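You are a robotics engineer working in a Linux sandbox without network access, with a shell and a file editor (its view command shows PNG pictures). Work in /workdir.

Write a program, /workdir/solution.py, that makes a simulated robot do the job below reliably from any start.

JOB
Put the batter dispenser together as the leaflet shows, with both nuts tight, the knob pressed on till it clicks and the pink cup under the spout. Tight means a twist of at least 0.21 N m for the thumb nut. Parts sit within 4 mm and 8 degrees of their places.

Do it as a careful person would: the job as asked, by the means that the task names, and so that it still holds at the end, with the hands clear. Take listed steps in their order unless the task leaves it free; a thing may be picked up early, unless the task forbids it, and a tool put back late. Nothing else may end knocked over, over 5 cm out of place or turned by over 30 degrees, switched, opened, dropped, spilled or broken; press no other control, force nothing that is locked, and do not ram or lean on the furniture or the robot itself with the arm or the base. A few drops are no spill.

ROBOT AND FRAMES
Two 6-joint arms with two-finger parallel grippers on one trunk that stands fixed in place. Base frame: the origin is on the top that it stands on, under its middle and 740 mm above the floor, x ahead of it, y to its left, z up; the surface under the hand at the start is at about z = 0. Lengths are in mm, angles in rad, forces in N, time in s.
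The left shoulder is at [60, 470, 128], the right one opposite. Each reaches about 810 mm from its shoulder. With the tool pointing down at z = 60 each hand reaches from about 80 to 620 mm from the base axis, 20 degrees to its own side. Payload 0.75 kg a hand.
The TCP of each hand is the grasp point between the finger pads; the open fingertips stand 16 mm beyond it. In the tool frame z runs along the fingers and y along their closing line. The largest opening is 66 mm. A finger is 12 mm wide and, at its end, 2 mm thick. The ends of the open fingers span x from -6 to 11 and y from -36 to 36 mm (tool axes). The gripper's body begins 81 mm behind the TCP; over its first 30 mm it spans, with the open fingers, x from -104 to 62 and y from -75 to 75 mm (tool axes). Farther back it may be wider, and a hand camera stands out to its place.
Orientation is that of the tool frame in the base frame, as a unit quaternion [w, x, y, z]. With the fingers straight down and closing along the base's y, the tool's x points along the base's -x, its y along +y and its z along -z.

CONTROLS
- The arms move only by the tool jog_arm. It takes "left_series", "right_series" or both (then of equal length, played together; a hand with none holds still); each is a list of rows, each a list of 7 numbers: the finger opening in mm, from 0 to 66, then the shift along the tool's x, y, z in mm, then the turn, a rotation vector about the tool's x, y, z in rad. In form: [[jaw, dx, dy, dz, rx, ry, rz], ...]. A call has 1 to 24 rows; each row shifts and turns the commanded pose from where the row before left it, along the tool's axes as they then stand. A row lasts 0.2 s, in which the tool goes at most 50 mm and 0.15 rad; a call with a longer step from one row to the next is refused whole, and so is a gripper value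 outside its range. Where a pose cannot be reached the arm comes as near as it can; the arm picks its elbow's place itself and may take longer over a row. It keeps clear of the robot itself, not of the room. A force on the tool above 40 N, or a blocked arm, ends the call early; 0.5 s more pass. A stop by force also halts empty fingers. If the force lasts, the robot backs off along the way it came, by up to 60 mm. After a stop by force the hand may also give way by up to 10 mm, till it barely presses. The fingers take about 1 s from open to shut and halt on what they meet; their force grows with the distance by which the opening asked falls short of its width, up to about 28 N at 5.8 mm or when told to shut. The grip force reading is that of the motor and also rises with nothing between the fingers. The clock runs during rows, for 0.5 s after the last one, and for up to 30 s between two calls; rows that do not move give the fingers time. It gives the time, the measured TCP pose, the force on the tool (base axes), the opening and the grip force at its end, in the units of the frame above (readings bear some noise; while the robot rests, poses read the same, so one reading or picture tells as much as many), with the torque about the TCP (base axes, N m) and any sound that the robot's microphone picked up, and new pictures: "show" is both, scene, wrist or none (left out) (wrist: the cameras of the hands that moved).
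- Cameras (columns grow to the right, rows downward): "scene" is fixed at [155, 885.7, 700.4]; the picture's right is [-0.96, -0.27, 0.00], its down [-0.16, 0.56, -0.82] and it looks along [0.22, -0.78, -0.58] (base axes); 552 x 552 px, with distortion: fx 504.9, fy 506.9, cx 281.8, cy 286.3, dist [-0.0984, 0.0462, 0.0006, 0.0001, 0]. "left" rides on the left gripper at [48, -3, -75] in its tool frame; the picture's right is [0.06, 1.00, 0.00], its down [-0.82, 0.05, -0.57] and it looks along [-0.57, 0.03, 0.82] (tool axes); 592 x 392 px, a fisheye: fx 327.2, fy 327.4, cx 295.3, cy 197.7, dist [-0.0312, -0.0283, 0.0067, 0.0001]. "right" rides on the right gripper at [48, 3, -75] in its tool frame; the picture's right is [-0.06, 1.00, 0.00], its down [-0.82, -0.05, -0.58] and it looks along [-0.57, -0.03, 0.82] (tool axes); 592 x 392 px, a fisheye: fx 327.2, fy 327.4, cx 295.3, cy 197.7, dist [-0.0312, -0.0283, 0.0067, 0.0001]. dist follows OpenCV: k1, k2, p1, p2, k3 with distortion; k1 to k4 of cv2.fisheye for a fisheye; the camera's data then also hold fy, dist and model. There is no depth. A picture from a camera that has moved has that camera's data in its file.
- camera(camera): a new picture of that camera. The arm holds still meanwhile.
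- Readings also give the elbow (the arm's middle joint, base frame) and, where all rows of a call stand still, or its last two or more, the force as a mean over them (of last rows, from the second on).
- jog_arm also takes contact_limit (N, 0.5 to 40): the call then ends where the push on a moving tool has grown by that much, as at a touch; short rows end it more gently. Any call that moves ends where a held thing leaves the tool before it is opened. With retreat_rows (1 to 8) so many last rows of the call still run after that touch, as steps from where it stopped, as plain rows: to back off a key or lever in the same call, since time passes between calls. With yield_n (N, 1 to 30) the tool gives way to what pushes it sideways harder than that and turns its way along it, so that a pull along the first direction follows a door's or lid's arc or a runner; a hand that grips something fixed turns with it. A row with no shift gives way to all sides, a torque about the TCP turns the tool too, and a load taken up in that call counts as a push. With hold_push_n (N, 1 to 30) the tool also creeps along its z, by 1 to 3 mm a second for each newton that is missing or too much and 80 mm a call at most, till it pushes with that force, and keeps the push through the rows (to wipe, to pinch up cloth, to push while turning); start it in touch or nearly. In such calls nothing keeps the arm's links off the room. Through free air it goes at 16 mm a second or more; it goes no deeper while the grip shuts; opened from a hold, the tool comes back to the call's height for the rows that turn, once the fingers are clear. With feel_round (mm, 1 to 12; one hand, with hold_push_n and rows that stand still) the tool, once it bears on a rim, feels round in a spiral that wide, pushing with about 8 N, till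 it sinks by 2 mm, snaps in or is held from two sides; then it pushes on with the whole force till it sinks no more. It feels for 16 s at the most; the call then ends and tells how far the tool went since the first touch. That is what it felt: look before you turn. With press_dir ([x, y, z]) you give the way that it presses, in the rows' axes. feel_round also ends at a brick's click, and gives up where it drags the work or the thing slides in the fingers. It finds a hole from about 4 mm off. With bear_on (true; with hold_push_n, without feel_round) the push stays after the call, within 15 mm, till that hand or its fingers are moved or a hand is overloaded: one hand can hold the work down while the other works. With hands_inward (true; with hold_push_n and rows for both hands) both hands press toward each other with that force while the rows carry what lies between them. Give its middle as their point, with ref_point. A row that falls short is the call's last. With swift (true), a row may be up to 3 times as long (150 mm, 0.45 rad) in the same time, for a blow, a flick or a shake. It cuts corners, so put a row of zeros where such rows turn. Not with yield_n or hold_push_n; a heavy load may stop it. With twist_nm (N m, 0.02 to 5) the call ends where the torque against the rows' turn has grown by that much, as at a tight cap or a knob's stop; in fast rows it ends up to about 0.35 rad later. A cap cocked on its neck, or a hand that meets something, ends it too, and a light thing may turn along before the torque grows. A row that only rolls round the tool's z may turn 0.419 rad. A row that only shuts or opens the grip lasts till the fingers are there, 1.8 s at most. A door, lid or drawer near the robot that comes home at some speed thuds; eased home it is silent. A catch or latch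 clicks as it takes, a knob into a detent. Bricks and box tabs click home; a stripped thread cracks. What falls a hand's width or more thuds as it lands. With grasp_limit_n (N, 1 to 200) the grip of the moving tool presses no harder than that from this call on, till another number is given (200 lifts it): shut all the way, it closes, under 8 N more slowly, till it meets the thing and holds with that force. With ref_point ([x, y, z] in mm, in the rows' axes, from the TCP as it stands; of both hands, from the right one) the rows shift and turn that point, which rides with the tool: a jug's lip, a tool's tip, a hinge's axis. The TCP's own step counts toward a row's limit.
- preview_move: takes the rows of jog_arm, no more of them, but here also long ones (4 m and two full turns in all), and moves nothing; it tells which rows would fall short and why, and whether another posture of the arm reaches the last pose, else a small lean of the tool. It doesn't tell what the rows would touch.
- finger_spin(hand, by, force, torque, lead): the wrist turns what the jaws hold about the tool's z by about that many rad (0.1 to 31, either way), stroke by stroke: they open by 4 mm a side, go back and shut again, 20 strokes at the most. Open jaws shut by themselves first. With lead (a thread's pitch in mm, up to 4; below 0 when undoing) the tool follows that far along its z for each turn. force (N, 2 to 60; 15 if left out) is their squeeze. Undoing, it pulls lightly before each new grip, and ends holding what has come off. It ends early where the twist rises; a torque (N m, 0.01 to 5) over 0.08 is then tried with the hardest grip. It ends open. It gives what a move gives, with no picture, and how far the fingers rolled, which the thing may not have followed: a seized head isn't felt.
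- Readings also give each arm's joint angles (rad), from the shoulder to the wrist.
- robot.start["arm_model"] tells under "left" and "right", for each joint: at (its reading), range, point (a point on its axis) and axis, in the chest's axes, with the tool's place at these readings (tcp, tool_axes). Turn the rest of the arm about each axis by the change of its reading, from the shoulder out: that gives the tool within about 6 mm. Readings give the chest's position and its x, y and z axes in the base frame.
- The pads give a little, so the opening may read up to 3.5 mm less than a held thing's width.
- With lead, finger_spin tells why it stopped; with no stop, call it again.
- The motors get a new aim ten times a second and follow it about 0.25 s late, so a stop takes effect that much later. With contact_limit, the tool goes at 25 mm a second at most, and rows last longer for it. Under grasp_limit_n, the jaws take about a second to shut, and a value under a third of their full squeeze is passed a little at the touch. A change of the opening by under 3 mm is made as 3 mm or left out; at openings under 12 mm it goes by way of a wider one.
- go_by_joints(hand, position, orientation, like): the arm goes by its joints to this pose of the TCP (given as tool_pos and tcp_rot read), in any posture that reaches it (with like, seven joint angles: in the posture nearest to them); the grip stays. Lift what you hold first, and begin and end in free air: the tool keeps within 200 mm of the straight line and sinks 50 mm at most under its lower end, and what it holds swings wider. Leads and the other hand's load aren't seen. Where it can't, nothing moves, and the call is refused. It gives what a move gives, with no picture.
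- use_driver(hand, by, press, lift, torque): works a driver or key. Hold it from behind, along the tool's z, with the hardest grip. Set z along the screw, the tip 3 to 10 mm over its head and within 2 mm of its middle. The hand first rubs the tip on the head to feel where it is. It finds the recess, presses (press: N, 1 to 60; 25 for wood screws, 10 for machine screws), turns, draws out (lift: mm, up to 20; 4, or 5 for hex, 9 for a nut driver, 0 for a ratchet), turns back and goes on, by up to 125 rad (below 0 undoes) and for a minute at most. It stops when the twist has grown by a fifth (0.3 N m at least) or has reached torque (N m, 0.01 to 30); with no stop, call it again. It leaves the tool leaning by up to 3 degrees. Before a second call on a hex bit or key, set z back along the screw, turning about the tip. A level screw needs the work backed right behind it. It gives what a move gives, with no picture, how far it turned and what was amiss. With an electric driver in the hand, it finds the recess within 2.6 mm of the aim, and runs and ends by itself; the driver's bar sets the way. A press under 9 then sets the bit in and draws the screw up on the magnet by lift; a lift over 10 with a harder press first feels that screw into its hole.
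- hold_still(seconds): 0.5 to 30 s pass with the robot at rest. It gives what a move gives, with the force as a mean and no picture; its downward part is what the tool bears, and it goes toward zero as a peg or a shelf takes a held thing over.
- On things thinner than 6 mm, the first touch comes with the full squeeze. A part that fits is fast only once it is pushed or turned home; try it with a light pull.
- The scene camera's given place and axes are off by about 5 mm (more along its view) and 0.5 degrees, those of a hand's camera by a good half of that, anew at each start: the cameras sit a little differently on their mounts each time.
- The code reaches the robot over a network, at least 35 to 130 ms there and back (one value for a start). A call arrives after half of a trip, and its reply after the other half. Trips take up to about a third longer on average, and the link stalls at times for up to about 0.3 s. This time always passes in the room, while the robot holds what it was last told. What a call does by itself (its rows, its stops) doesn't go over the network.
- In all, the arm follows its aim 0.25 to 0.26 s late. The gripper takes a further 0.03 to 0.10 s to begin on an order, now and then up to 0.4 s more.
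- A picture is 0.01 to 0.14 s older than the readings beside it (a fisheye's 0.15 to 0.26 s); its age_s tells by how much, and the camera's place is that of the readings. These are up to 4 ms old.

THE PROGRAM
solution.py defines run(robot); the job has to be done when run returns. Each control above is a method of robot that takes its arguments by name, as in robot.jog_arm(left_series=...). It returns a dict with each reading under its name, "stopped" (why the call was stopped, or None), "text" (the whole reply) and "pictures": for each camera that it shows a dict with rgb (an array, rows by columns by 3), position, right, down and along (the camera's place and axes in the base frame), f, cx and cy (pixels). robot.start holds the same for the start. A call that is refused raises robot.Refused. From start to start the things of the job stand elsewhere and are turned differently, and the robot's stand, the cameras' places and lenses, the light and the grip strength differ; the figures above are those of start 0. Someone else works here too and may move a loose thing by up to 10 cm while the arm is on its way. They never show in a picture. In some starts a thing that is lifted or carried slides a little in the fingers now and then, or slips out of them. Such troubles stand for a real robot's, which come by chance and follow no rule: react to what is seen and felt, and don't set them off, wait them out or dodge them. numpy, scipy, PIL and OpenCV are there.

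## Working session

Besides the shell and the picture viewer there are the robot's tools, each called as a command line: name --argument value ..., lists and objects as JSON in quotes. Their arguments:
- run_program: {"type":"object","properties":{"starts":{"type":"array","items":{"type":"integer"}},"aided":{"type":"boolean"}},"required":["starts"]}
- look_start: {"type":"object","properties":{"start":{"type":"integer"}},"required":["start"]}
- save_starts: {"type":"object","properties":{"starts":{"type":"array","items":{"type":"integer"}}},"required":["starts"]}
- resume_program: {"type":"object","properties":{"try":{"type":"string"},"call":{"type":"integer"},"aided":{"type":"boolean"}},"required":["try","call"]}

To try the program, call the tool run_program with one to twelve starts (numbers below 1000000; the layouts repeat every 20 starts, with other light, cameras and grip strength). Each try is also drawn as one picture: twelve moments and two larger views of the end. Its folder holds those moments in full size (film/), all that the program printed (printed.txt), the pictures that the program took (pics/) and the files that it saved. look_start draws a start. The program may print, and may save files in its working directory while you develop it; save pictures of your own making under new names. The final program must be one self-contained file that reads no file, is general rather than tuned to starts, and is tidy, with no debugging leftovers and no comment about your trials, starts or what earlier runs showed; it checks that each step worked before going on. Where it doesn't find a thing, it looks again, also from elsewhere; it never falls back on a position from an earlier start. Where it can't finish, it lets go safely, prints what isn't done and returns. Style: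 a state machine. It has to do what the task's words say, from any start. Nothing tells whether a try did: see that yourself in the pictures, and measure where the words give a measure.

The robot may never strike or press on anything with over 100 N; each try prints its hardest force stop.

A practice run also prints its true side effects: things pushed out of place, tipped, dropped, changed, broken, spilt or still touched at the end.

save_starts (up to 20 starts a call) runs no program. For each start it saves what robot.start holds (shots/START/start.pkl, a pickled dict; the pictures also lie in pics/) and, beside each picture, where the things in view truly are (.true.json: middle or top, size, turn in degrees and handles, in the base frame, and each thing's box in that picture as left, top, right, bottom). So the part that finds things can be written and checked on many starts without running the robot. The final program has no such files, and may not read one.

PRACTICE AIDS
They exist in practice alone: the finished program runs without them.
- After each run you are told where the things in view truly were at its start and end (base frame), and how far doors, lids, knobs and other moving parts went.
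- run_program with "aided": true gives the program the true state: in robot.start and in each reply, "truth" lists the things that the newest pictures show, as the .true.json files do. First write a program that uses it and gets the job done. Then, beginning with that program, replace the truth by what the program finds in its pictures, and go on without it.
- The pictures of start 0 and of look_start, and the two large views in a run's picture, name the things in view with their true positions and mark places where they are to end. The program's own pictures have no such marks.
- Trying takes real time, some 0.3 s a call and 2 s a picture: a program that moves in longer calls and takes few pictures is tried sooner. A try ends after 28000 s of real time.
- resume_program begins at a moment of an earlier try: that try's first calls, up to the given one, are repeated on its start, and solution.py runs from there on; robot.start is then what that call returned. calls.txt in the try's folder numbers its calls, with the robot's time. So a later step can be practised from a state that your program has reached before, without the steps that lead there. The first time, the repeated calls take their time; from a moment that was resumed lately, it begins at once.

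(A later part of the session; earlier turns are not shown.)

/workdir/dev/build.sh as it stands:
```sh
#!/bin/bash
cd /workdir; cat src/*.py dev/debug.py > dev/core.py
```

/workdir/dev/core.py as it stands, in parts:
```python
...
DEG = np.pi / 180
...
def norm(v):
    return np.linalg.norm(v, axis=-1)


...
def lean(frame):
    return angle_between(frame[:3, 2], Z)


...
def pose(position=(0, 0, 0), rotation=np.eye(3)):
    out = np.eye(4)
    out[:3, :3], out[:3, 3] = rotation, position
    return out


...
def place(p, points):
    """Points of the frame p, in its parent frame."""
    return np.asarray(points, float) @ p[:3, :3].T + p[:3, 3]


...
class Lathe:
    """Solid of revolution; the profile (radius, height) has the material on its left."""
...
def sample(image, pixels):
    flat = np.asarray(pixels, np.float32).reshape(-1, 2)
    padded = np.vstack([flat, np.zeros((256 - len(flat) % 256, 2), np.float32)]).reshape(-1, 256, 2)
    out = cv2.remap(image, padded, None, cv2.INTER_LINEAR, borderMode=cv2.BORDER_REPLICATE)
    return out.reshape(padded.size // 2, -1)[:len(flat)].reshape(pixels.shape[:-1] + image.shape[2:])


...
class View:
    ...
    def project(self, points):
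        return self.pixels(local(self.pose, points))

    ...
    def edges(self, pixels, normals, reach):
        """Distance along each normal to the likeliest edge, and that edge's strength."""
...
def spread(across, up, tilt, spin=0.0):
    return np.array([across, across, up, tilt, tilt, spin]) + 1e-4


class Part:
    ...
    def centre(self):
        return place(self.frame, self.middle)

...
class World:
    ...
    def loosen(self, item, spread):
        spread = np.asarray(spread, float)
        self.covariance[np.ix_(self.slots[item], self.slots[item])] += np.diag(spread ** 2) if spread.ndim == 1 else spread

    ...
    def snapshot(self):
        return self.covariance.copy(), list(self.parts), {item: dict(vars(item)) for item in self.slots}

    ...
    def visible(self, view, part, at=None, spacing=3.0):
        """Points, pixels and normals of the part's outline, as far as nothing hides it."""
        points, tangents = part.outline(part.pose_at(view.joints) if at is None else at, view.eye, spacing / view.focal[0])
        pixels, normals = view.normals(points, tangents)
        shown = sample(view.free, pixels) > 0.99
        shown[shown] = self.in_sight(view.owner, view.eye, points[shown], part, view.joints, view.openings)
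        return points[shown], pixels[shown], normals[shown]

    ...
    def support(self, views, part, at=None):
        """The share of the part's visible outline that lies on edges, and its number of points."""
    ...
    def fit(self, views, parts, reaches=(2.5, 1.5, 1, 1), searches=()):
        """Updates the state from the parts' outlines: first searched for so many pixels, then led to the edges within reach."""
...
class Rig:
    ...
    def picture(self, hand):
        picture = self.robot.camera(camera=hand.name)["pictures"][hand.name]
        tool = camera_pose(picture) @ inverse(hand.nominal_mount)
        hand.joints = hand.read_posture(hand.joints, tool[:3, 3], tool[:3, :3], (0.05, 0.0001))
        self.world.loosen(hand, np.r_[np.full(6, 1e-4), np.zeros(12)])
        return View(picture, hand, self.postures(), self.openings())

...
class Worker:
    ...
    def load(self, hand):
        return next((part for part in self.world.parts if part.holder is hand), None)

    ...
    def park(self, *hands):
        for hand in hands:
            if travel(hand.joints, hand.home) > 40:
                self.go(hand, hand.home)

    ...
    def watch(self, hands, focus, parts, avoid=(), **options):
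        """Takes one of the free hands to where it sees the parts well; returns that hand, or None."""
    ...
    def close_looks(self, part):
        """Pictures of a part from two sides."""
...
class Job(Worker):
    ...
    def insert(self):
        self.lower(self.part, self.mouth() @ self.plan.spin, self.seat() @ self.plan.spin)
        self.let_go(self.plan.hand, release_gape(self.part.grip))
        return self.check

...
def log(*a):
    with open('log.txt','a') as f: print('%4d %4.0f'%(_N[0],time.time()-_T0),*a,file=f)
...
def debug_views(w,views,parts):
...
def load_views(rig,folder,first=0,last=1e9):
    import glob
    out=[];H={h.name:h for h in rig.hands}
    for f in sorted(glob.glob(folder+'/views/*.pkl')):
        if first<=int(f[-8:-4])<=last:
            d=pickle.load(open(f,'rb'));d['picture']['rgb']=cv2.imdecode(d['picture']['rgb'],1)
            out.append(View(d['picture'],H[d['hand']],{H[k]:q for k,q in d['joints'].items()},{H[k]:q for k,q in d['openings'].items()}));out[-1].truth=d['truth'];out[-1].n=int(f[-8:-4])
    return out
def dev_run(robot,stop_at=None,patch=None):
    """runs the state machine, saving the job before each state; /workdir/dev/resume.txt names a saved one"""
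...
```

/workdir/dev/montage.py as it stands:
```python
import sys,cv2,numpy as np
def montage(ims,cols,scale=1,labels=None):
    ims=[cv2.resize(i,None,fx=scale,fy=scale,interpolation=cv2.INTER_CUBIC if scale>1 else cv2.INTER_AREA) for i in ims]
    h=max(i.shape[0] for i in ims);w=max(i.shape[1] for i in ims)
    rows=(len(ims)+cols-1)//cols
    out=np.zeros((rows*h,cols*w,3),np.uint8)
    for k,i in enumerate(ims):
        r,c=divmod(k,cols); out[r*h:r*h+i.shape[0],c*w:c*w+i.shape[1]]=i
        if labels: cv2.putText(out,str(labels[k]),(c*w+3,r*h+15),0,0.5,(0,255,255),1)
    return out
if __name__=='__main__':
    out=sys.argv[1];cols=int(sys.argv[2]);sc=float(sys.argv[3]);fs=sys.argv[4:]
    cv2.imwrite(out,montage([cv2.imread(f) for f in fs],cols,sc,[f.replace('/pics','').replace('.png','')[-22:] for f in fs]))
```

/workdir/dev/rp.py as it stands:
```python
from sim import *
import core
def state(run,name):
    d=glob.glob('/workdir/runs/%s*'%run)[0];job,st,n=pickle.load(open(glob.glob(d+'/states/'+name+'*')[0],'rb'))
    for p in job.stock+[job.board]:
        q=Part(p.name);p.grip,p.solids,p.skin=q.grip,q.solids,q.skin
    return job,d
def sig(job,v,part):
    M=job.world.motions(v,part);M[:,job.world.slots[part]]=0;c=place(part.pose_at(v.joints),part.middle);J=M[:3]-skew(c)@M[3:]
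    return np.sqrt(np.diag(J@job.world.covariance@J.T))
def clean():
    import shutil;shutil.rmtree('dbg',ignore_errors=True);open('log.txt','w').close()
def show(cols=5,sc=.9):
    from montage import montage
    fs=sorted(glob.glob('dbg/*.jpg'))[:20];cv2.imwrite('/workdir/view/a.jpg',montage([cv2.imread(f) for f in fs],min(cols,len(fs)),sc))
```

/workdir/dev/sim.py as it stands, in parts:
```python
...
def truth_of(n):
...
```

View /workdir/view/a.jpg

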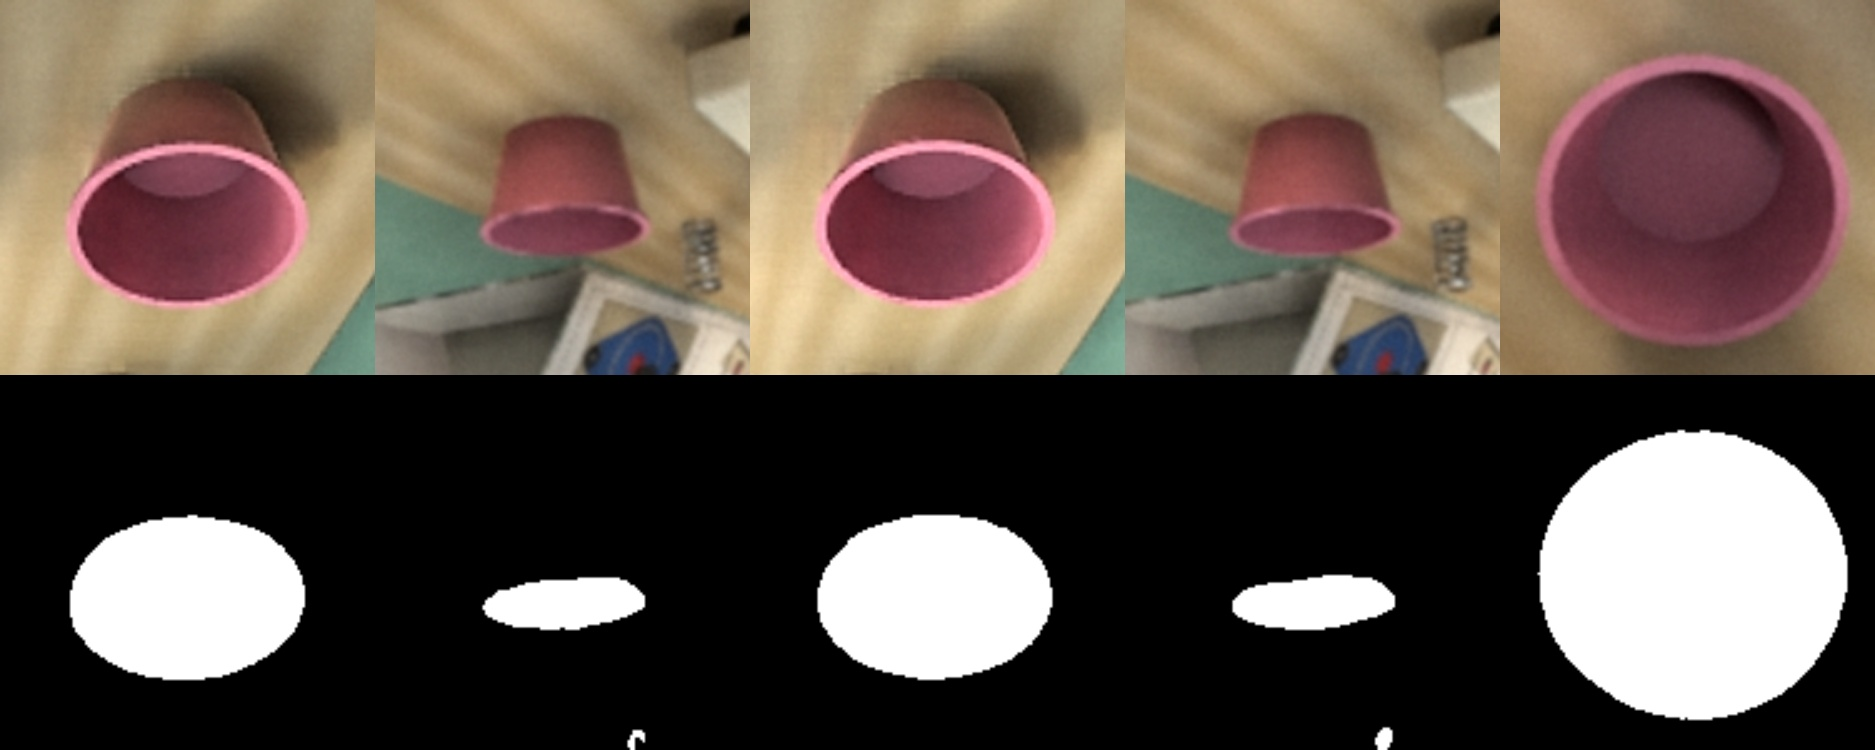

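```bash
cd /workdir/dev; cat > t6.py <<'E'
from rp import *
S=collections.defaultdict(set)
for n in range(20):
    for t in truth_of(n):
        if 'size' in t and t['tilt']<1: S[t['name']].add(tuple(t['size']))
for k in S: print(k,S[k])
job,d=state('012','0064_pick');V=load_views(job.rig,d,28,70);V={v.n:v for v in V}
cup=job.named['cup'];v=V[67]
print([t for t in v.truth if 'cup' in t['name']],cup.frame[:3,3])
# radial profiles in the rim plane
for n in (67,62):
    v=V[n];best=None
    F=cup.frame.copy()
    ang=np.arange(0,360,5)*DEG;r=np.arange(19,29,.1)
    for it in range(4):
        P=place(F,np.stack([np.outer(np.cos(ang),r),np.outer(np.sin(ang),r),30+0*np.outer(ang,r)],-1))
        pr=sample(v.image,v.project(P));g=norm(pr[:,2:]-pr[:,:-2]);lum=pr.sum(2)
        dl=lum[:,2:]-lum[:,:-2];ri=r[1:-1][dl[:,:55].argmax(1)]
        A=np.c_[np.ones(len(ang)),np.cos(ang),np.sin(ang)];s=np.linalg.lstsq(A,ri,rcond=None)[0];F=F@pose((s[1],s[2],0))
    print(n,s,F[:3,3]-cup.frame[:3,3]);print(np.c_[r[1:-1],g.mean(0)*10][::3].T)
E
OMP_NUM_THREADS=1 python3 t6.py
```

```text
dispenser stand {(230.0, 130.0, 181.0)}
small pink cup {(48.0, 48.0, 30.0)}
funnel yoke {(222.0, 120.0, 8.0)}
valve rod {(18.0, 18.0, 186.0)}
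valve spring {(15.0, 16.0, 28.0)}
funnel lid {(93.0, 93.0, 30.0)}
thumb nut {(31.0, 31.0, 17.0)}
valve knob {(30.0, 30.0, 25.0)}
dispenser board {(800.0, 320.0, 40.0)}
dispenser leaflet {(420.0, 193.0, 265.0)}
batter funnel {(100.0, 100.0, 135.0)}
[{'name': 'small pink cup', 'centre': [408.0, -90.0, 27.0], 'size': [48.0, 48.0, 30.0], 'yaw': -168.0, 'tilt': 0, 'foot_top_z': [12.0, 42.0]}] [409.4 -89.6  12. ]
67 [22.8 -0.1 -0. ] [-1.7 -1.1  0. ]
[[ 19.1  19.4  19.7  20.   20.3  20.6  20.9  21.2  21.5  21.8  22.1  22.4  22.7  23.   23.3  23.6  23.9  24.2  24.5  24.8  25.1  25.4  25.7  26.   26.3  26.6  26.9  27.2  27.5  27.8  28.1  28.4
   28.7]
 [ 14.2  15.1  14.9  15.9  15.6  16.1  15.7  15.8  15.8  21.4  43.3  79.6 114.4 120.3  92.9  54.1  22.6  11.   21.4  35.3  49.3  54.8  49.9  35.9  20.6  10.5   6.7   6.7   7.7   8.    7.3   7.4
    7.7]]
62 [22.7 -0.1  0. ] [-1.8  1.7  0. ]
[[ 19.1  19.4  19.7  20.   20.3  20.6  20.9  21.2  21.5  21.8  22.1  22.4  22.7  23.   23.3  23.6  23.9  24.2  24.5  24.8  25.1  25.4  25.7  26.   26.3  26.6  26.9  27.2  27.5  27.8  28.1  28.4
   28.7]
 [  8.4   8.3   8.5   8.    8.3   8.7  10.4  14.   26.4  47.4  85.1 129.9 150.3 141.3 106.5  63.2  32.4  22.7  35.7  58.3  70.1  74.   64.3  43.5  28.1  18.3  14.6  10.7   8.5   7.    6.9   7.1
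    7.4]]
```

```bash
cd /workdir; cat solution.py; cat > solution.py <<'E'
import sys
sys.path.insert(0,'/workdir/dev')
from core import *
import core
def run(robot):
    job=dev_run(robot,lambda j,s:s=='next_step')
    index={}
    for k,part in enumerate(job.stock):
        if part.name=='leaflet' or part.frame is None: continue
        a=core._N[0]
        try:
            views=job.close_looks(part)
            near=max(140,2.2*part.reach)
            for slopes in ((60,70),(8,14)):
                hand=job.watch(job.rig.hands,part.centre(),[part],[v.eye for v in views],radius=part.reach,distances=(near,near+45,near+110),slopes=slopes)
                if hand: views.append(job.rig.picture(hand))
        except Trouble as e: log('TROUBLE',e)
        index[k]=(a+1,core._N[0])
    job.park(*job.rig.hands)
    pickle.dump(index,open('index.pkl','wb'))
E
dev/build.sh
```

```text
import sys;sys.path.insert(0,'/workdir/dev')
from core import *
def run(robot):
    dev_run(robot)
```

run_program --starts '[34,27,28,25,30]' --aided true

```text
start 34: the program ran to its end; ended at 289 s after 113 calls; force stops 0; side effects: none; picture: runs/013_start34/film.png
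truly, at the start (base frame, mm): dispenser stand middle [281.0, -22.0, 103.0], turned -90.0 degrees; small pink cup middle [408.0, -90.0, 27.0], turned -168.0 degrees; funnel yoke middle [301.0, 263.0, 28.0], turned 0.0 degrees; batter funnel middle [450.0, -338.0, 80.0], turned -39.0 degrees; valve rod middle [416.0, -207.0, 105.0], turned -90.0 degrees; valve spring middle [411.0, 16.0, 26.0], turned 103.0 degrees; funnel lid middle [229.0, -250.0, 27.0], turned 28.0 degrees; thumb nut middle [119.0, 159.0, 9.0], turned 144.0 degrees; thumb nut middle [396.0, 153.0, 21.0], turned 5.0 degrees; valve knob middle [349.0, 146.0, 25.0], turned -170.0 degrees; dispenser board middle [316.0, -22.0, 20.0], turned -90.0 degrees; dispenser leaflet middle [594.0, 285.0, 133.0], turned -89.0 degrees
truly, at the end (base frame, mm): dispenser stand middle [281.0, -22.0, 103.0], turned -90.0 degrees; small pink cup middle [408.0, -90.0, 27.0], turned -168.0 degrees; funnel yoke middle [301.0, 263.0, 28.0], turned 0.0 degrees; batter funnel middle [450.0, -338.0, 80.0], turned -39.0 degrees; valve rod middle [416.0, -207.0, 105.0], turned -90.0 degrees; valve spring middle [411.0, 16.0, 26.0], turned 103.0 degrees; funnel lid middle [229.0, -250.0, 27.0], turned 28.0 degrees; thumb nut middle [119.0, 159.0, 9.0], turned 144.0 degrees; thumb nut middle [396.0, 153.0, 21.0], turned 5.0 degrees; valve knob middle [349.0, 146.0, 25.0], turned -170.0 degrees; steamer cloth middle [422.0, -585.0, 27.0], its own corners [[345.0, -532.0, 3.0], [311.0, -637.0, 2.0], [456.0, -657.0, 0.0], [450.0, -447.0, 47.0]], 25% lying open; dispenser leaflet middle [594.0, 285.0, 133.0], turned -89.0 degrees

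start 27: the program ran to its end; ended at 297 s after 114 calls; force stops 0; side effects: none; picture: runs/013_start27/film.png
truly, at the start (base frame, mm): dispenser stand middle [240.0, 15.0, 97.0], turned 10.0 degrees; small pink cup middle [478.0, -55.0, 27.0], turned 84.0 degrees; funnel yoke middle [351.0, 313.0, 28.0], turned 0.0 degrees; batter funnel middle [369.0, -257.0, 80.0], turned -160.0 degrees; valve rod middle [466.0, -157.0, 105.0], turned -90.0 degrees; valve spring middle [229.0, -162.0, 26.0], turned -19.0 degrees; funnel lid middle [219.0, -272.0, 27.0], turned -123.0 degrees; thumb nut middle [208.0, 206.0, 21.0], turned 63.0 degrees; thumb nut middle [448.0, 88.0, 21.0], turned -99.0 degrees; valve knob middle [589.0, 80.0, 13.0], turned 121.0 degrees; dispenser board middle [366.0, 28.0, 20.0], turned -90.0 degrees; dispenser leaflet middle [647.0, 343.0, 133.0], turned -91.0 degrees
truly, at the end (base frame, mm): dispenser stand middle [240.0, 15.0, 97.0], turned 10.0 degrees; small pink cup middle [478.0, -55.0, 27.0], turned 84.0 degrees; funnel yoke middle [351.0, 313.0, 28.0], turned 0.0 degrees; batter funnel middle [369.0, -257.0, 80.0], turned -160.0 degrees; valve rod middle [466.0, -157.0, 105.0], turned -90.0 degrees; valve spring middle [229.0, -162.0, 26.0], turned -19.0 degrees; funnel lid middle [219.0, -272.0, 27.0], turned -123.0 degrees; thumb nut middle [208.0, 206.0, 21.0], turned 63.0 degrees; thumb nut middle [448.0, 88.0, 21.0], turned -99.0 degrees; valve knob middle [589.0, 80.0, 13.0], turned 121.0 degrees; steamer cloth middle [473.0, -535.0, 27.0], its own corners [[395.0, -482.0, 3.0], [362.0, -587.0, 2.0], [506.0, -606.0, 0.0], [500.0, -397.0, 47.0]], 25% lying open; dispenser leaflet middle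 [647.0, 343.0, 133.0], turned -91.0 degrees

start 28: the program ran to its end; ended at 291 s after 110 calls; force stops 0; side effects: none; picture: runs/013_start28/film.png
truly, at the start (base frame, mm): dispenser stand middle [496.0, 11.0, 97.0], turned -174.0 degrees; small pink cup middle [258.0, -24.0, 27.0], turned 142.0 degrees; funnel yoke middle [351.0, 313.0, 28.0], turned 0.0 degrees; batter funnel middle [448.0, -314.0, 80.0], turned -140.0 degrees; valve rod middle [466.0, -157.0, 105.0], turned -90.0 degrees; valve spring middle [198.0, -200.0, 14.0], turned -50.0 degrees; funnel lid middle [235.0, -292.0, 27.0], turned 116.0 degrees; thumb nut middle [220.0, 148.0, 21.0], turned -167.0 degrees; thumb nut middle [411.0, 217.0, 21.0], turned -155.0 degrees; valve knob middle [361.0, 121.0, 25.0], turned -29.0 degrees; dispenser board middle [366.0, 28.0, 20.0], turned -90.0 degrees; dispenser leaflet middle [645.0, 342.0, 133.0], turned -91.0 degrees
truly, at the end (base frame, mm): dispenser stand middle [496.0, 11.0, 97.0], turned -174.0 degrees; small pink cup middle [258.0, -24.0, 27.0], turned 142.0 degrees; funnel yoke middle [351.0, 313.0, 28.0], turned 0.0 degrees; batter funnel middle [448.0, -314.0, 80.0], turned -140.0 degrees; valve rod middle [466.0, -157.0, 105.0], turned -90.0 degrees; valve spring middle [198.0, -200.0, 14.0], turned -50.0 degrees; funnel lid middle [235.0, -292.0, 27.0], turned 116.0 degrees; thumb nut middle [220.0, 148.0, 21.0], turned -167.0 degrees; thumb nut middle [411.0, 217.0, 21.0], turned -155.0 degrees; valve knob middle [361.0, 121.0, 25.0], turned -29.0 degrees; steamer cloth middle [472.0, -535.0, 27.0], its own corners [[395.0, -482.0, 3.0], [361.0, -587.0, 2.0], [506.0, -607.0, 0.0], [500.0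, -397.0, 47.0]], 25% lying open; dispenser leaflet middle [645.0, 342.0, 133.0], turned -91.0 degrees

start 25: the program ran to its end; ended at 308 s after 115 calls; force stops 0; side effects: none; picture: runs/013_start25/film.png
truly, at the start (base frame, mm): dispenser stand middle [281.0, -22.0, 103.0], turned -90.0 degrees; small pink cup middle [125.0, -137.0, 22.0], turned 85.0 degrees; funnel yoke middle [301.0, 263.0, 28.0], turned 0.0 degrees; batter funnel middle [312.0, -357.0, 80.0], turned -180.0 degrees; valve rod middle [416.0, -207.0, 105.0], turned -90.0 degrees; valve spring middle [376.0, -137.0, 26.0], turned 73.0 degrees; funnel lid middle [150.0, -262.0, 26.0], turned 22.0 degrees; thumb nut middle [144.0, 69.0, 11.0], turned 102.0 degrees; thumb nut middle [413.0, 28.0, 21.0], turned -93.0 degrees; valve knob middle [456.0, 83.0, 25.0], turned 18.0 degrees; dispenser board middle [316.0, -22.0, 20.0], turned -90.0 degrees; dispenser leaflet middle [599.0, 275.0, 133.0], turned -90.0 degrees
truly, at the end (base frame, mm): dispenser stand middle [281.0, -22.0, 103.0], turned -90.0 degrees; small pink cup middle [125.0, -137.0, 22.0], turned 85.0 degrees; funnel yoke middle [301.0, 263.0, 28.0], turned 0.0 degrees; batter funnel middle [312.0, -357.0, 80.0], turned -180.0 degrees; valve rod middle [416.0, -207.0, 105.0], turned -90.0 degrees; valve spring middle [376.0, -137.0, 26.0], turned 73.0 degrees; funnel lid middle [150.0, -262.0, 26.0], turned 22.0 degrees; thumb nut middle [144.0, 69.0, 11.0], turned 102.0 degrees; thumb nut middle [413.0, 28.0, 21.0], turned -93.0 degrees; valve knob middle [456.0, 83.0, 25.0], turned 18.0 degrees; steamer cloth middle [422.0, -585.0, 27.0], its own corners [[345.0, -532.0, 3.0], [311.0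, -637.0, 2.0], [456.0, -657.0, 0.0], [450.0, -447.0, 47.0]], 25% lying open; dispenser leaflet middle [599.0, 275.0, 133.0], turned -90.0 degrees

start 30: the program ran to its end; ended at 268 s after 106 calls; force stops 0; side effects: none; picture: runs/013_start30/film.png
truly, at the start (base frame, mm): dispenser stand middle [241.0, 48.0, 103.0], turned -96.0 degrees; small pink cup middle [406.0, -175.0, 27.0], turned 171.0 degrees; funnel yoke middle [351.0, 313.0, 28.0], turned 0.0 degrees; batter funnel middle [589.0, 5.0, 36.0], turned -98.0 degrees; valve rod middle [466.0, -157.0, 105.0], turned -90.0 degrees; valve spring middle [346.0, 50.0, 26.0], turned -52.0 degrees; funnel lid middle [473.0, -318.0, 27.0], turned -75.0 degrees; thumb nut middle [197.0, 216.0, 14.0], turned 69.0 degrees; thumb nut middle [404.0, 126.0, 21.0], turned 124.0 degrees; valve knob middle [459.0, 196.0, 25.0], turned -115.0 degrees; dispenser board middle [366.0, 28.0, 20.0], turned -90.0 degrees; dispenser leaflet middle [642.0, 323.0, 133.0], turned -90.0 degrees
truly, at the end (base frame, mm): dispenser stand middle [241.0, 48.0, 103.0], turned -96.0 degrees; small pink cup middle [406.0, -175.0, 27.0], turned 171.0 degrees; funnel yoke middle [351.0, 313.0, 28.0], turned 0.0 degrees; batter funnel middle [589.0, 5.0, 36.0], turned -98.0 degrees; valve rod middle [466.0, -157.0, 105.0], turned -90.0 degrees; valve spring middle [346.0, 50.0, 26.0], turned -52.0 degrees; funnel lid middle [473.0, -318.0, 27.0], turned -75.0 degrees; thumb nut middle [197.0, 216.0, 14.0], turned 69.0 degrees; thumb nut middle [404.0, 126.0, 21.0], turned 124.0 degrees; valve knob middle [459.0, 196.0, 25.0], turned -115.0 degrees; steamer cloth middle [473.0, -535.0, 27.0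], its own corners [[395.0, -482.0, 3.0], [362.0, -587.0, 2.0], [506.0, -606.0, 0.0], [500.0, -397.0, 47.0]], 25% lying open; dispenser leaflet middle [642.0, 323.0, 133.0], turned -90.0 degrees
```

```bash
cd /workdir/dev; cat > t7.py <<'E'
from rp import *
from montage import montage
def data(run):
    job,d=state(run,'*next_step');idx=pickle.load(open(d+'/index.pkl','rb'));V=load_views(job.rig,d)
    S=[v for v in V if v.n<min(a for a,b in idx.values())]
    return job,S,{job.stock[k]:[v for v in V if a<=v.n<=b] for k,(a,b) in idx.items()}
if __name__=='__main__':
    job,S,C=data(sys.argv[1]);clean()
    for p,V in C.items():
        job.world.loosen(p,spread(1,1,.02,.02))
        job.world.fit(V,[p],(2.5,1.5,1,1),(12,5))
        print(p.name,[round(job.world.support([v],p)[0],2) for v in V],p.centre(),lean(p.frame)/DEG)
        if p.name in sys.argv[2:]: debug_views(job,V,[p])
    show(4,1)
E
OMP_NUM_THREADS=1 python3 t7.py 013_start34 cup knob funnel
```

```text
stand [np.float64(0.81), np.float64(0.84), np.float64(0.79), np.float64(0.8)] [280.9 -22.5 107.9] 0.21565683046223397
lid [np.float64(0.77), np.float64(0.68), np.float64(0.64), np.float64(0.63)] [ 229.6 -251.6   27.9] 0.19488650001509117
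yoke [np.float64(0.85), np.float64(0.66), np.float64(0.83), np.float64(0.93)] [300.1 264.5  27.7] 0.1327172117343778
funnel [np.float64(0.39), np.float64(0.63), np.float64(0.68), np.float64(0.5)] [ 451.1 -338.6   81.9] 0.524601680181241
cup [np.float64(0.57), np.float64(0.62)] [409.6 -89.8  26.7] 1.0753712370593018
knob [np.float64(0.93), np.float64(0.92), np.float64(0.9)] [348.5 147.4  24.5] 0.28910105596406416
rod [np.float64(0.25), np.float64(0.7), np.float64(0.7), np.float64(0.74)] [ 417.1 -208.   107.1] 0.0950626687733515
nut [np.float64(0.78), np.float64(0.71), np.float64(0.79)] [395.8 154.5  20.5] 2.639335199510964
nut [np.float64(0.77), np.float64(0.68), np.float64(0.78)] [118.3 159.4   8.4] 1.41180980428574
spring [np.float64(0.65), np.float64(0.58), np.float64(0.71)] [411.3  17.   26. ] 0.7496651866627819
```

View /workdir/view/a.jpg

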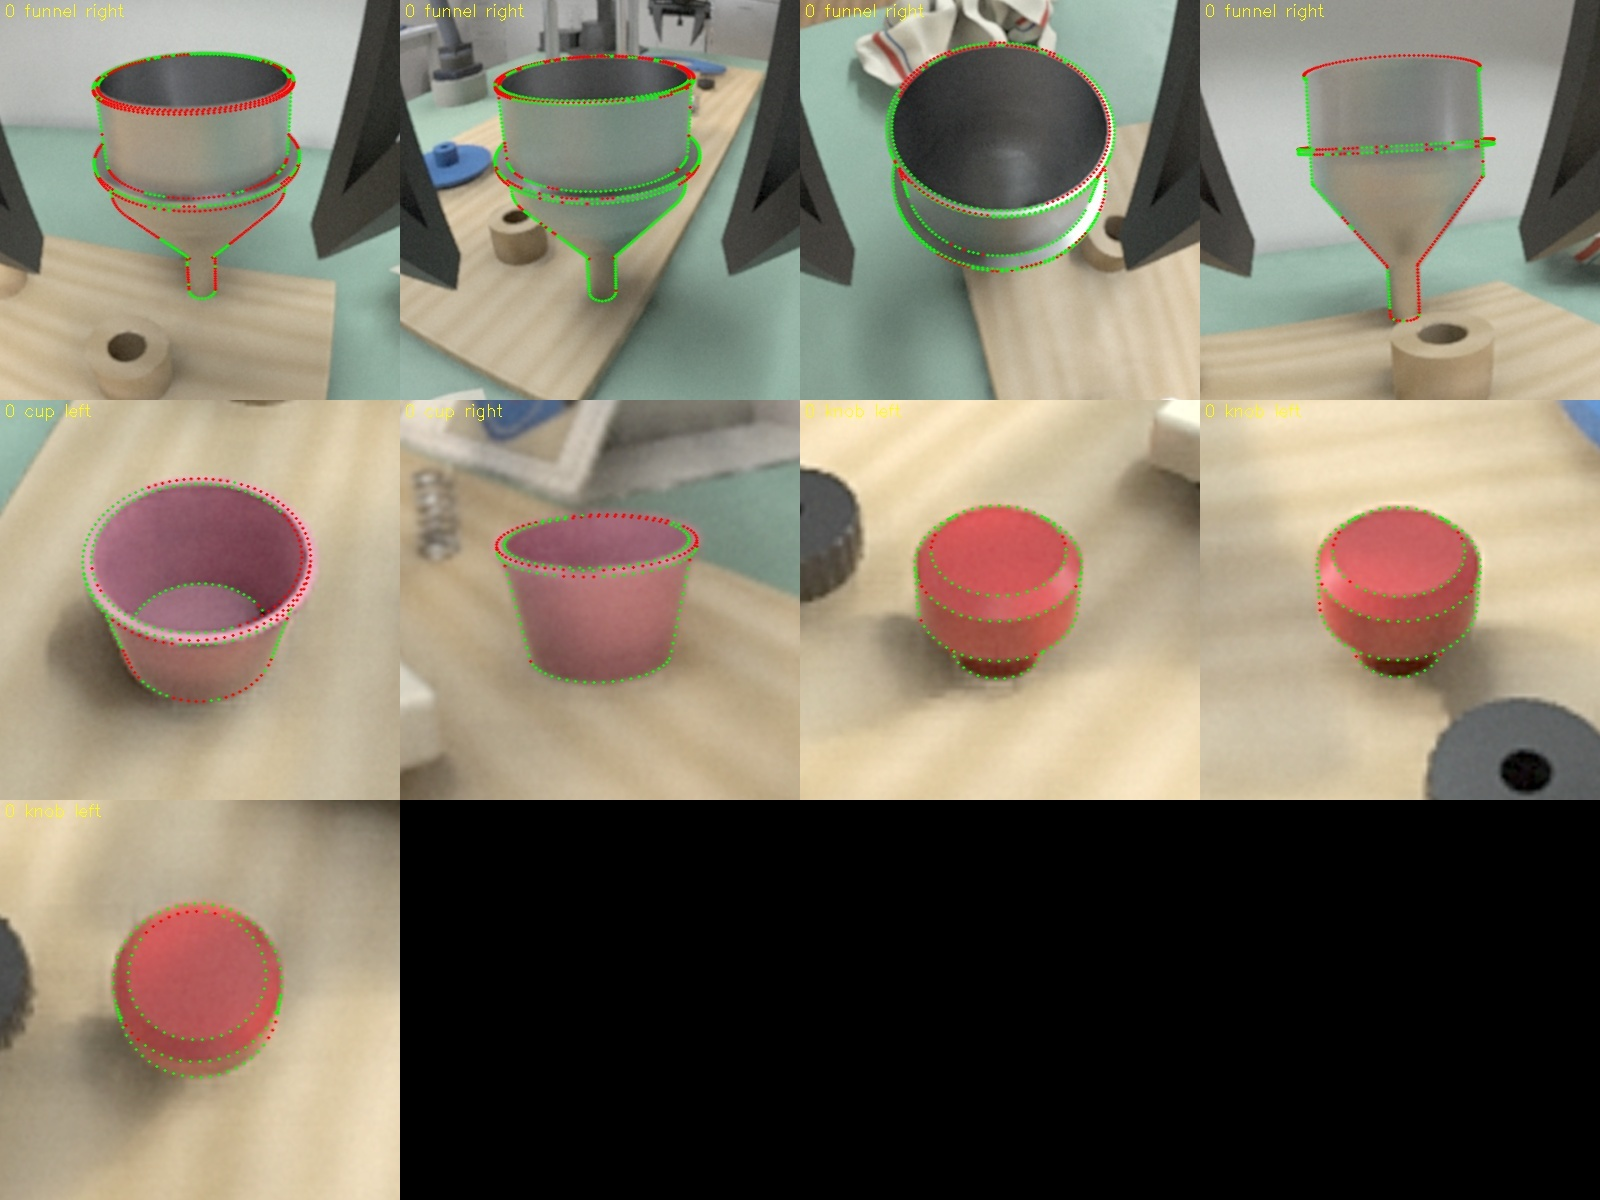

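```bash
cd /workdir/dev; cat > dimopt.py <<'E'
from t7 import *
MOD=dict(
cup=(lambda a:[Lathe([(0,0),(a[0],0),(a[1],a[2]),(a[3],a[2]),(a[3],a[4]),(a[5],a[4]),(a[6],a[7]),(0,a[7])],soft=(2,3))],[18,23.4,28.5,25.3,30.3,22.7,17.5,1.3]),
funnel=(lambda a:[Lathe([(6,0),(a[0],0),(a[0],a[1]),(a[2],a[3]),(a[2],a[4]),(a[5],a[4]),(a[5],a[6]),(a[2],a[6]),(a[2],a[7]),(a[8],a[7]),(a[8],a[9]),(a[10],a[9]),(a[10],79),(6,30.7),(6,0)],soft=(2,3,8,9,12,13))],[8.3,30.7,45,79,95,51,97.2,134,46.1,135,44.1]),
lid=(lambda a:[Lathe([(a[0],0),(a[1],0),(a[1],a[2]),(a[3],a[2]),(a[3],a[4]),(a[5],a[4]),(a[5],a[6]),(a[0],a[6]),(a[0],0)])],[5.1,42,7.4,46.8,11.5,13,30]),
nut=(lambda a:[Lathe([(a[0],0),(a[1],0),(a[1],a[2]),(a[3],a[2]),(a[3],a[4]),(a[0],a[4]),(a[0],0)])],[4.1,8,5.9,15.5,17]),
knob=(lambda a:[Lathe([(0,0),(a[0],0),(a[0],a[1]),(a[2],a[1]),(a[2],a[3]),(a[4],a[5]),(0,a[5])])],[9,11.8,15,21.9,12,25]),
)
if __name__=='__main__':
    D=[data('013_start%d'%n) for n in (34,27,28,25,30)]
    for job,S,C in D:
        for p,V in C.items():
            if p.name not in sys.argv[1:]:
                job.world.loosen(p,spread(1,1,.02,.02));job.world.fit(V,[p],(2.5,1.5,1,1),(12,5))
    for nm in sys.argv[1:]:
        f,a=MOD[nm];a=np.array(a,float)
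        items=[(job,p,V,S) for job,S,C in D for p,V in C.items() if p.name==nm]
        def score(a):
            sol=f(a);tot=[]
            for job,p,V,S in items:
                p.solids=sol
                for v in V:
                    P,px,n=job.world.visible(v,p)
                    if len(P): m,g=v.edges(px,n,1.5);tot.extend(np.exp(-m*m/1.0)*g/(g+5))
            return np.mean(tot)
        for it in range(4):
            for job,p,V,S in items:
                p.solids=f(a);sv=job.world.snapshot();job.world.loosen(p,spread(1,1,.02,.02));job.world.fit(V,[p],(2.5,1.5,1,1),(6,));job.world.covariance=sv[0]
            best=score(a);print(nm,it,round(best,3),list(a.round(2)),flush=True)
            for i in range(len(a)):
                for st in (.6,-.6,.25,-.25):
                    b=a.copy();b[i]+=st;s=score(b)
                    if s>best+1e-4:a,best=b,s
        print(nm,'final',round(best,3),[float(x) for x in a.round(2)],[[round(float(job.world.support([v],p)[0]),2) for v in V] for job,p,V,S in items])
E
(OMP_NUM_THREADS=1 python3 dimopt.py cup nut knob > o1.txt 2>&1 & OMP_NUM_THREADS=1 python3 dimopt.py funnel lid > o2.txt 2>&1; wait); sed 's/np.float64//g' o1.txt o2.txt
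```

```text
cup 0 0.439 [(18.0), (23.4), (28.5), (25.3), (30.3), (22.7), (17.5), (1.3)]
cup 1 0.479 [(18.25), (24.0), (29.35), (25.3), (30.3), (22.7), (17.5), (1.55)]
cup 2 0.514 [(18.25), (24.0), (29.95), (25.3), (30.3), (22.7), (17.5), (1.55)]
cup 3 0.575 [(18.25), (24.0), (30.3), (26.15), (30.3), (22.7), (17.5), (1.55)]
cup final 0.575 [18.25, 24.0, 30.3, 26.5, 30.3, 22.7, 17.5, 1.55] [[0.91, 0.91], [0.89, 0.74, 0.42], [0.7, 0.6, 0.77, 0.73], [0.78, 0.87, 0.9, 0.84], [0.86, 0.76, 0.78]]
nut 0 0.52 [(4.1), (8.0), (5.9), (15.5), (17.0)]
nut 1 0.543 [(4.1), (8.0), (6.15), (15.5), (17.0)]
nut 2 0.549 [(4.1), (7.4), (6.15), (15.5), (17.0)]
nut 3 0.554 [(4.1), (7.75), (6.15), (15.5), (17.0)]
nut final 0.554 [4.1, 7.75, 6.15, 15.5, 17.0] [[0.78, 0.69, 0.78], [0.78, 0.73, 0.81], [0.65, 0.71, 0.63], [0.72, 0.6, 0.45, 0.83], [0.77, 0.84, 0.78], [0.72, 0.71], [0.88, 0.62, 0.67], [0.79, 0.83, 0.82], [0.65, 0.78, 0.68], [0.59, 0.68, 0.56]]
knob 0 0.47 [(9.0), (11.8), (15.0), (21.9), (12.0), (25.0)]
knob 1 0.477 [(8.75), (12.05), (15.0), (21.9), (12.0), (25.0)]
knob 2 0.477 [(8.75), (12.05), (15.0), (21.9), (12.0), (25.0)]
knob 3 0.479 [(8.75), (12.05), (15.0), (21.9), (12.0), (25.0)]
knob final 0.479 [8.75, 12.05, 15.0, 21.9, 12.0, 25.0] [[0.91, 0.93, 0.91], [0.3, 0.53], [0.91, 0.96, 0.85], [0.3, 0.44, 0.6], [0.37, 0.42, 0.44]]
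funnel 0 0.451 [(8.3), (30.7), (45.0), (79.0), (95.0), (51.0), (97.2), (134.0), (46.1), (135.0), (44.1)]
funnel 1 0.523 [(8.65), (30.7), (45.0), (79.25), (95.35), (51.0), (97.55), (134.25), (46.1), (134.65), (43.75)]
funnel 2 0.569 [(8.9), (30.95), (45.0), (79.25), (95.35), (51.0), (97.55), (134.85), (46.35), (134.65), (43.75)]
funnel 3 0.574 [(8.9), (30.7), (45.0), (79.25), (95.35), (51.0), (97.55), (134.85), (46.6), (134.65), (43.75)]
funnel final 0.574 [8.9, 30.7, 45.0, 79.25, 95.35, 51.0, 97.55, 134.85, 46.6, 134.65, 43.75] [[0.81, 0.83, 0.83, 0.34], [0.83, 0.85, 0.88, 0.87], [0.86, 0.8, 0.83, 0.77], [0.88, 0.79, 0.85, 0.78], [0.74, 0.75, 0.83]]
lid 0 0.514 [(5.1), (42.0), (7.4), (46.8), (11.5), (13.0), (30.0)]
lid 1 0.615 [(4.75), (41.15), (7.4), (47.05), (11.5), (12.75), (29.65)]
lid 2 0.628 [(4.75), (40.55), (7.4), (47.05), (11.5), (12.75), (29.65)]
lid 3 0.632 [(4.75), (40.3), (7.4), (47.05), (11.5), (12.75), (29.65)]
lid final 0.632 [4.75, 40.3, 7.4, 47.05, 11.5, 12.75, 29.65] [[0.87, 0.8, 0.88, 0.85], [0.91, 0.8, 0.94, 0.91], [0.79, 0.75, 0.94, 0.79], [0.9, 0.82, 0.85], [0.84, 0.92, 0.8, 0.85]]
```

```bash
cd /workdir/dev; cat > t8.py <<'E'
from t7 import *
ims=[]
for n,nm in ((28,'cup'),(25,'cup'),(27,'knob'),(25,'knob')):
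    job,S,C=data('013_start%d'%n)
    p=job.named[nm];print(n,nm,p.centre(),lean(p.frame)/DEG)
    for v in (C[p]+C[p])[:4]:
        c=v.project(p.centre()).astype(int);R=80 if nm=='cup' else 55
        pad=lambda a:cv2.copyMakeBorder(a,R,R,R,R,0)[c[1]:c[1]+2*R,c[0]:c[0]+2*R]
        ims.append(cv2.resize(pad(v.rgb[...,::-1].copy()),(400,400),interpolation=cv2.INTER_CUBIC)[::-1,::-1])
cv2.imwrite('/workdir/view/a.jpg',montage(ims,4,1))
E
OMP_NUM_THREADS=1 python3 t8.py
```

```text
28 cup [262.3 -26.2  25.8] 1.2293599487095794
25 cup [ 125.  -134.3   20.8] 78.59599262957902
27 knob [588.3  83.5   7.9] 40.95258597438864
25 knob [459.1  85.   24.7] 18.763043590778356
```

View /workdir/view/a.jpg

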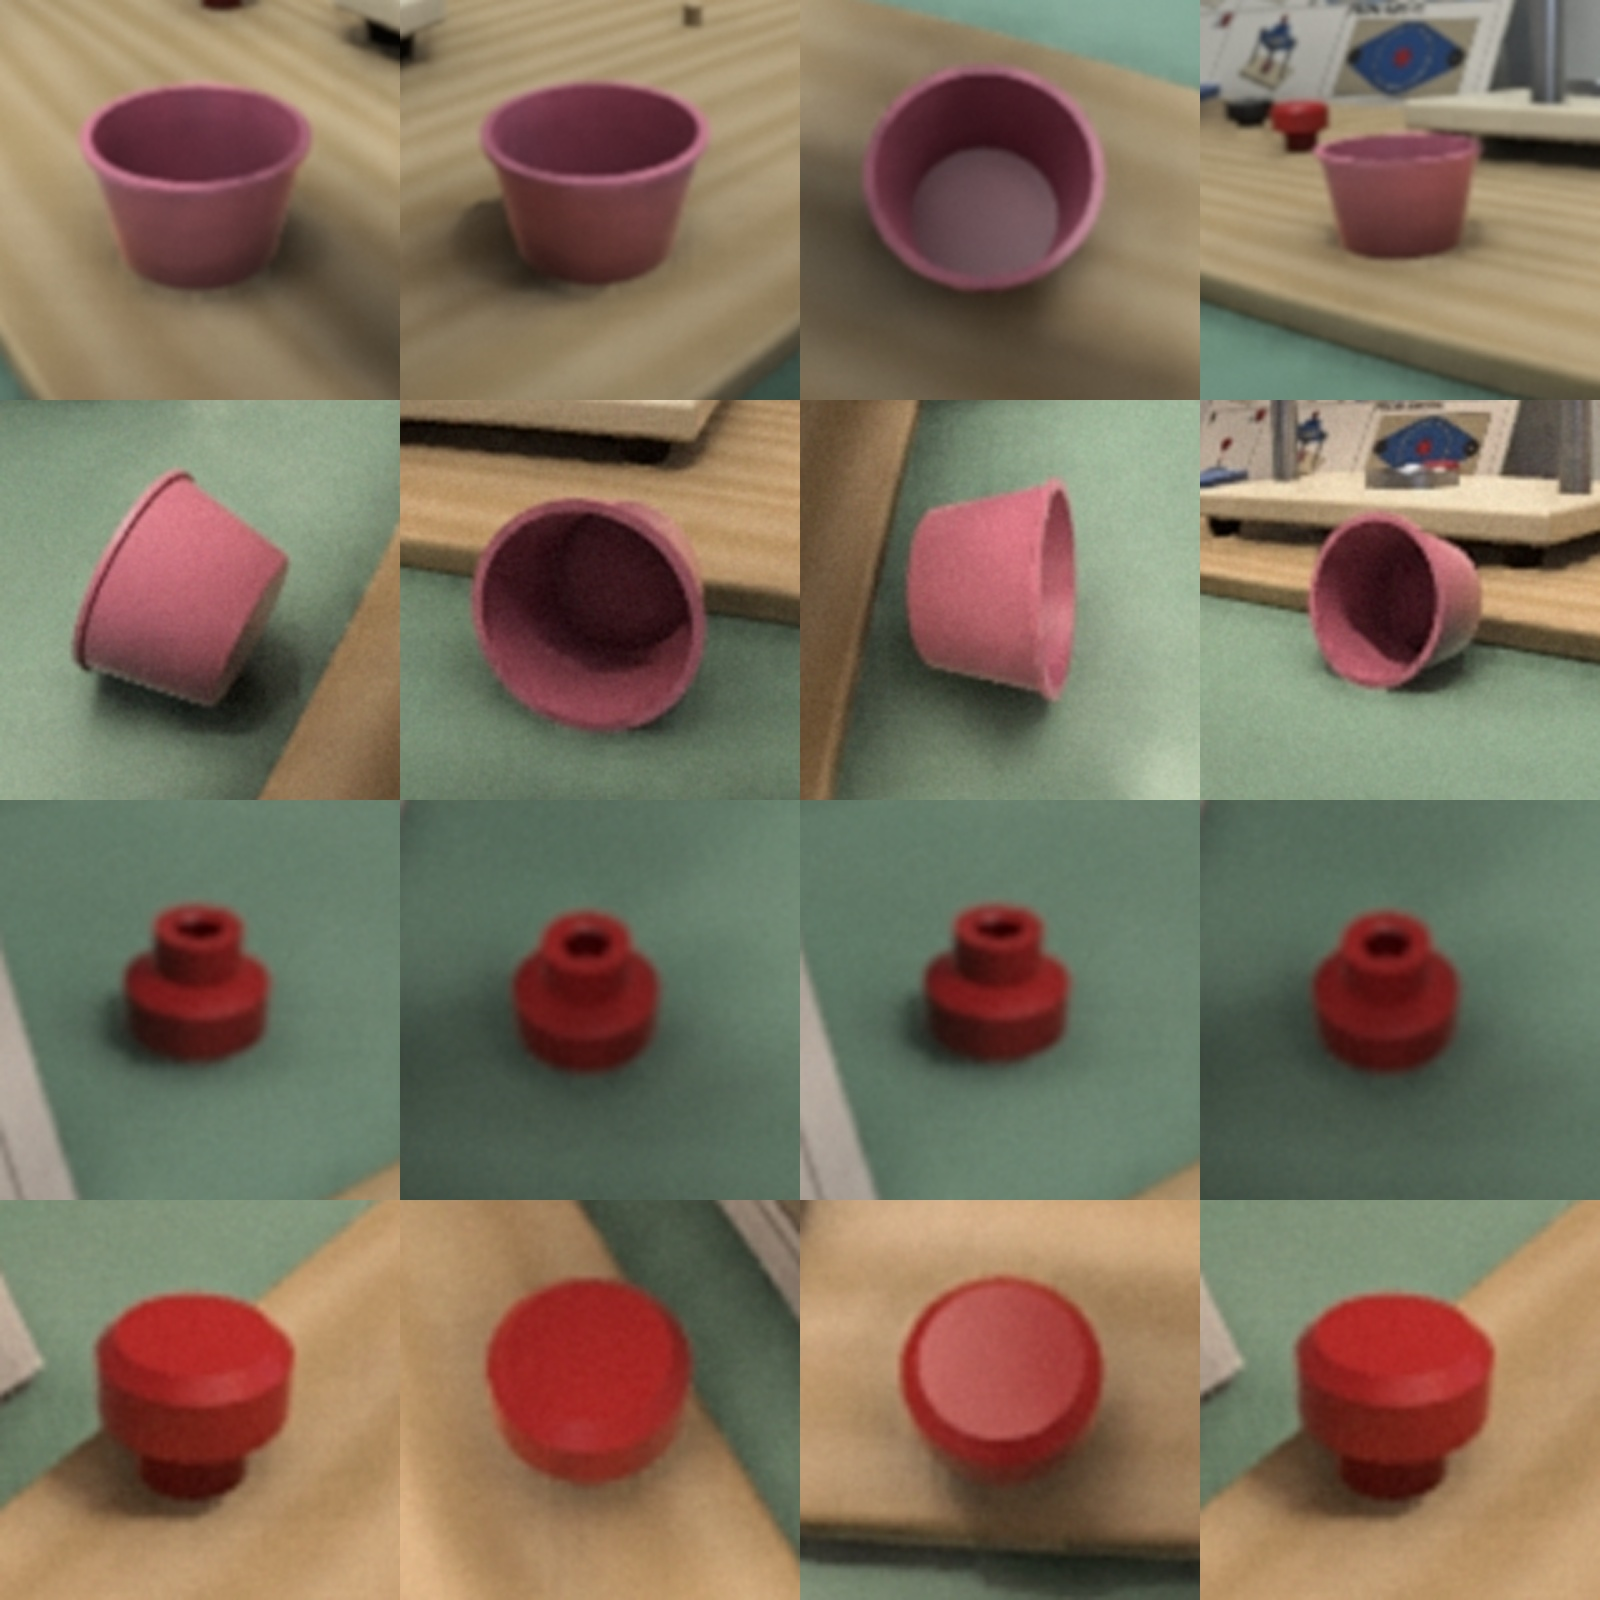

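```bash
cd /workdir/dev; python3 - <<'E'
import re
s=open('dimopt.py').read()
s=re.sub(r"cup=\(lambda.*\n","cup=(lambda a:[Lathe([(0,0),(a[0],0),(a[1],a[2]),(a[3],a[4]),(a[5],a[6]),(a[7],a[8]),(a[9],a[10]),(0,a[10])],soft=(2,3,4))],[18.25,23.9,28.3,25.8,29.4,24.6,30.8,22.7,30,17.5,1.5]),\n",s)
s=re.sub(r"funnel=\(lambda.*\n","funnel=(lambda a:[Lathe([(6,0),(a[0],0),(a[0],a[1]),(a[2],a[3]),(a[2],a[4]),(a[5],a[4]),(a[5],a[6]),(a[2],a[6]),(a[2],133.3),(a[7],a[8]),(a[9],a[10]),(a[11],a[12]),(44,79),(6,30.7),(6,0)],soft=(2,3,8,9,10,12,13))],[8.7,30.7,45,79.2,95.3,51,97.5,46.4,134.4,45.3,135.4,43.8,134.7]),\n",s)
s=s.replace("g/(g+5))","g/(g+5)-0.3)").replace("return np.mean(tot)","return np.sum(tot)/1000").replace("list(a.round(2))","[float(x) for x in a.round(2)]").replace("range(4)","range(5)").replace("(.6,-.6,.25,-.25)","(.4,-.4,.15,-.15)")
open('dimopt.py','w').write(s)
E
(OMP_NUM_THREADS=1 python3 dimopt.py cup lid > o1.txt 2>&1 & OMP_NUM_THREADS=1 python3 dimopt.py funnel  > o2.txt 2>&1; wait); cat o1.txt o2.txt
```

```text
cup 0 0.473 [18.25, 23.9, 28.3, 25.8, 29.4, 24.6, 30.8, 22.7, 30.0, 17.5, 1.5]
cup 1 0.639 [18.4, 23.9, 28.7, 25.55, 29.55, 24.75, 30.65, 22.7, 30.0, 17.65, 1.25]
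cup 2 0.762 [18.4, 23.9, 28.7, 25.4, 29.7, 24.9, 30.5, 22.7, 30.0, 17.65, 1.25]
cup 3 0.795 [18.4, 23.9, 28.7, 25.4, 29.7, 25.05, 30.5, 22.7, 30.0, 17.65, 1.4]
cup 4 0.823 [18.4, 23.75, 28.7, 25.25, 29.55, 25.05, 30.5, 22.7, 30.0, 17.65, 1.4]
cup final 0.828 [18.4, 23.9, 28.7, 25.25, 29.55, 25.05, 30.5, 22.7, 30.0, 17.65, 1.4] [[0.87, 0.85], [0.85, 0.79, 0.57], [0.54, 0.59, 0.95, 0.66], [0.78, 0.87, 0.76, 0.75], [0.85, 0.74, 0.81]]
lid 0 1.366 [5.1, 42.0, 7.4, 46.8, 11.5, 13.0, 30.0]
lid 1 1.969 [4.85, 41.45, 7.25, 47.05, 11.5, 12.85, 29.75]
lid 2 2.088 [4.85, 40.9, 7.4, 47.05, 11.5, 12.85, 29.6]
lid 3 2.126 [4.85, 40.65, 7.55, 47.05, 11.5, 12.85, 29.6]
lid 4 2.14 [4.85, 40.5, 7.55, 47.05, 11.5, 12.85, 29.6]
lid final 2.14 [4.85, 40.5, 7.55, 47.05, 11.5, 12.85, 29.6] [[0.85, 0.81, 0.87, 0.84], [0.9, 0.81, 0.96, 0.91], [0.79, 0.75, 0.95, 0.8], [0.92, 0.82, 0.84], [0.83, 0.94, 0.81, 0.85]]
funnel 0 1.935 [8.7, 30.7, 45.0, 79.2, 95.3, 51.0, 97.5, 46.4, 134.4, 45.3, 135.4, 43.8, 134.7]
funnel 1 2.37 [8.85, 30.85, 45.0, 79.2, 95.45, 51.0, 97.5, 46.25, 134.65, 44.75, 135.0, 43.8, 134.7]
funnel 2 2.46 [9.0, 30.85, 45.0, 79.2, 95.6, 51.0, 97.65, 46.25, 134.65, 44.75, 135.0, 43.8, 134.7]
funnel 3 2.502 [9.0, 31.0, 45.0, 79.2, 95.6, 51.0, 97.65, 46.25, 134.65, 44.75, 135.0, 43.8, 134.7]
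funnel 4 2.526 [9.0, 31.0, 45.0, 79.2, 95.6, 51.0, 97.65, 46.25, 134.65, 44.75, 135.0, 43.8, 134.7]
funnel final 2.526 [9.0, 31.0, 45.0, 79.2, 95.6, 51.0, 97.65, 46.25, 134.65, 44.75, 135.0, 43.8, 134.7] [[0.37, 0.74, 0.78, 0.84], [0.75, 0.88, 0.79, 0.88], [0.82, 0.68, 0.81, 0.79], [0.85, 0.79, 0.88, 0.82], [0.77, 0.77, 0.87]]
```

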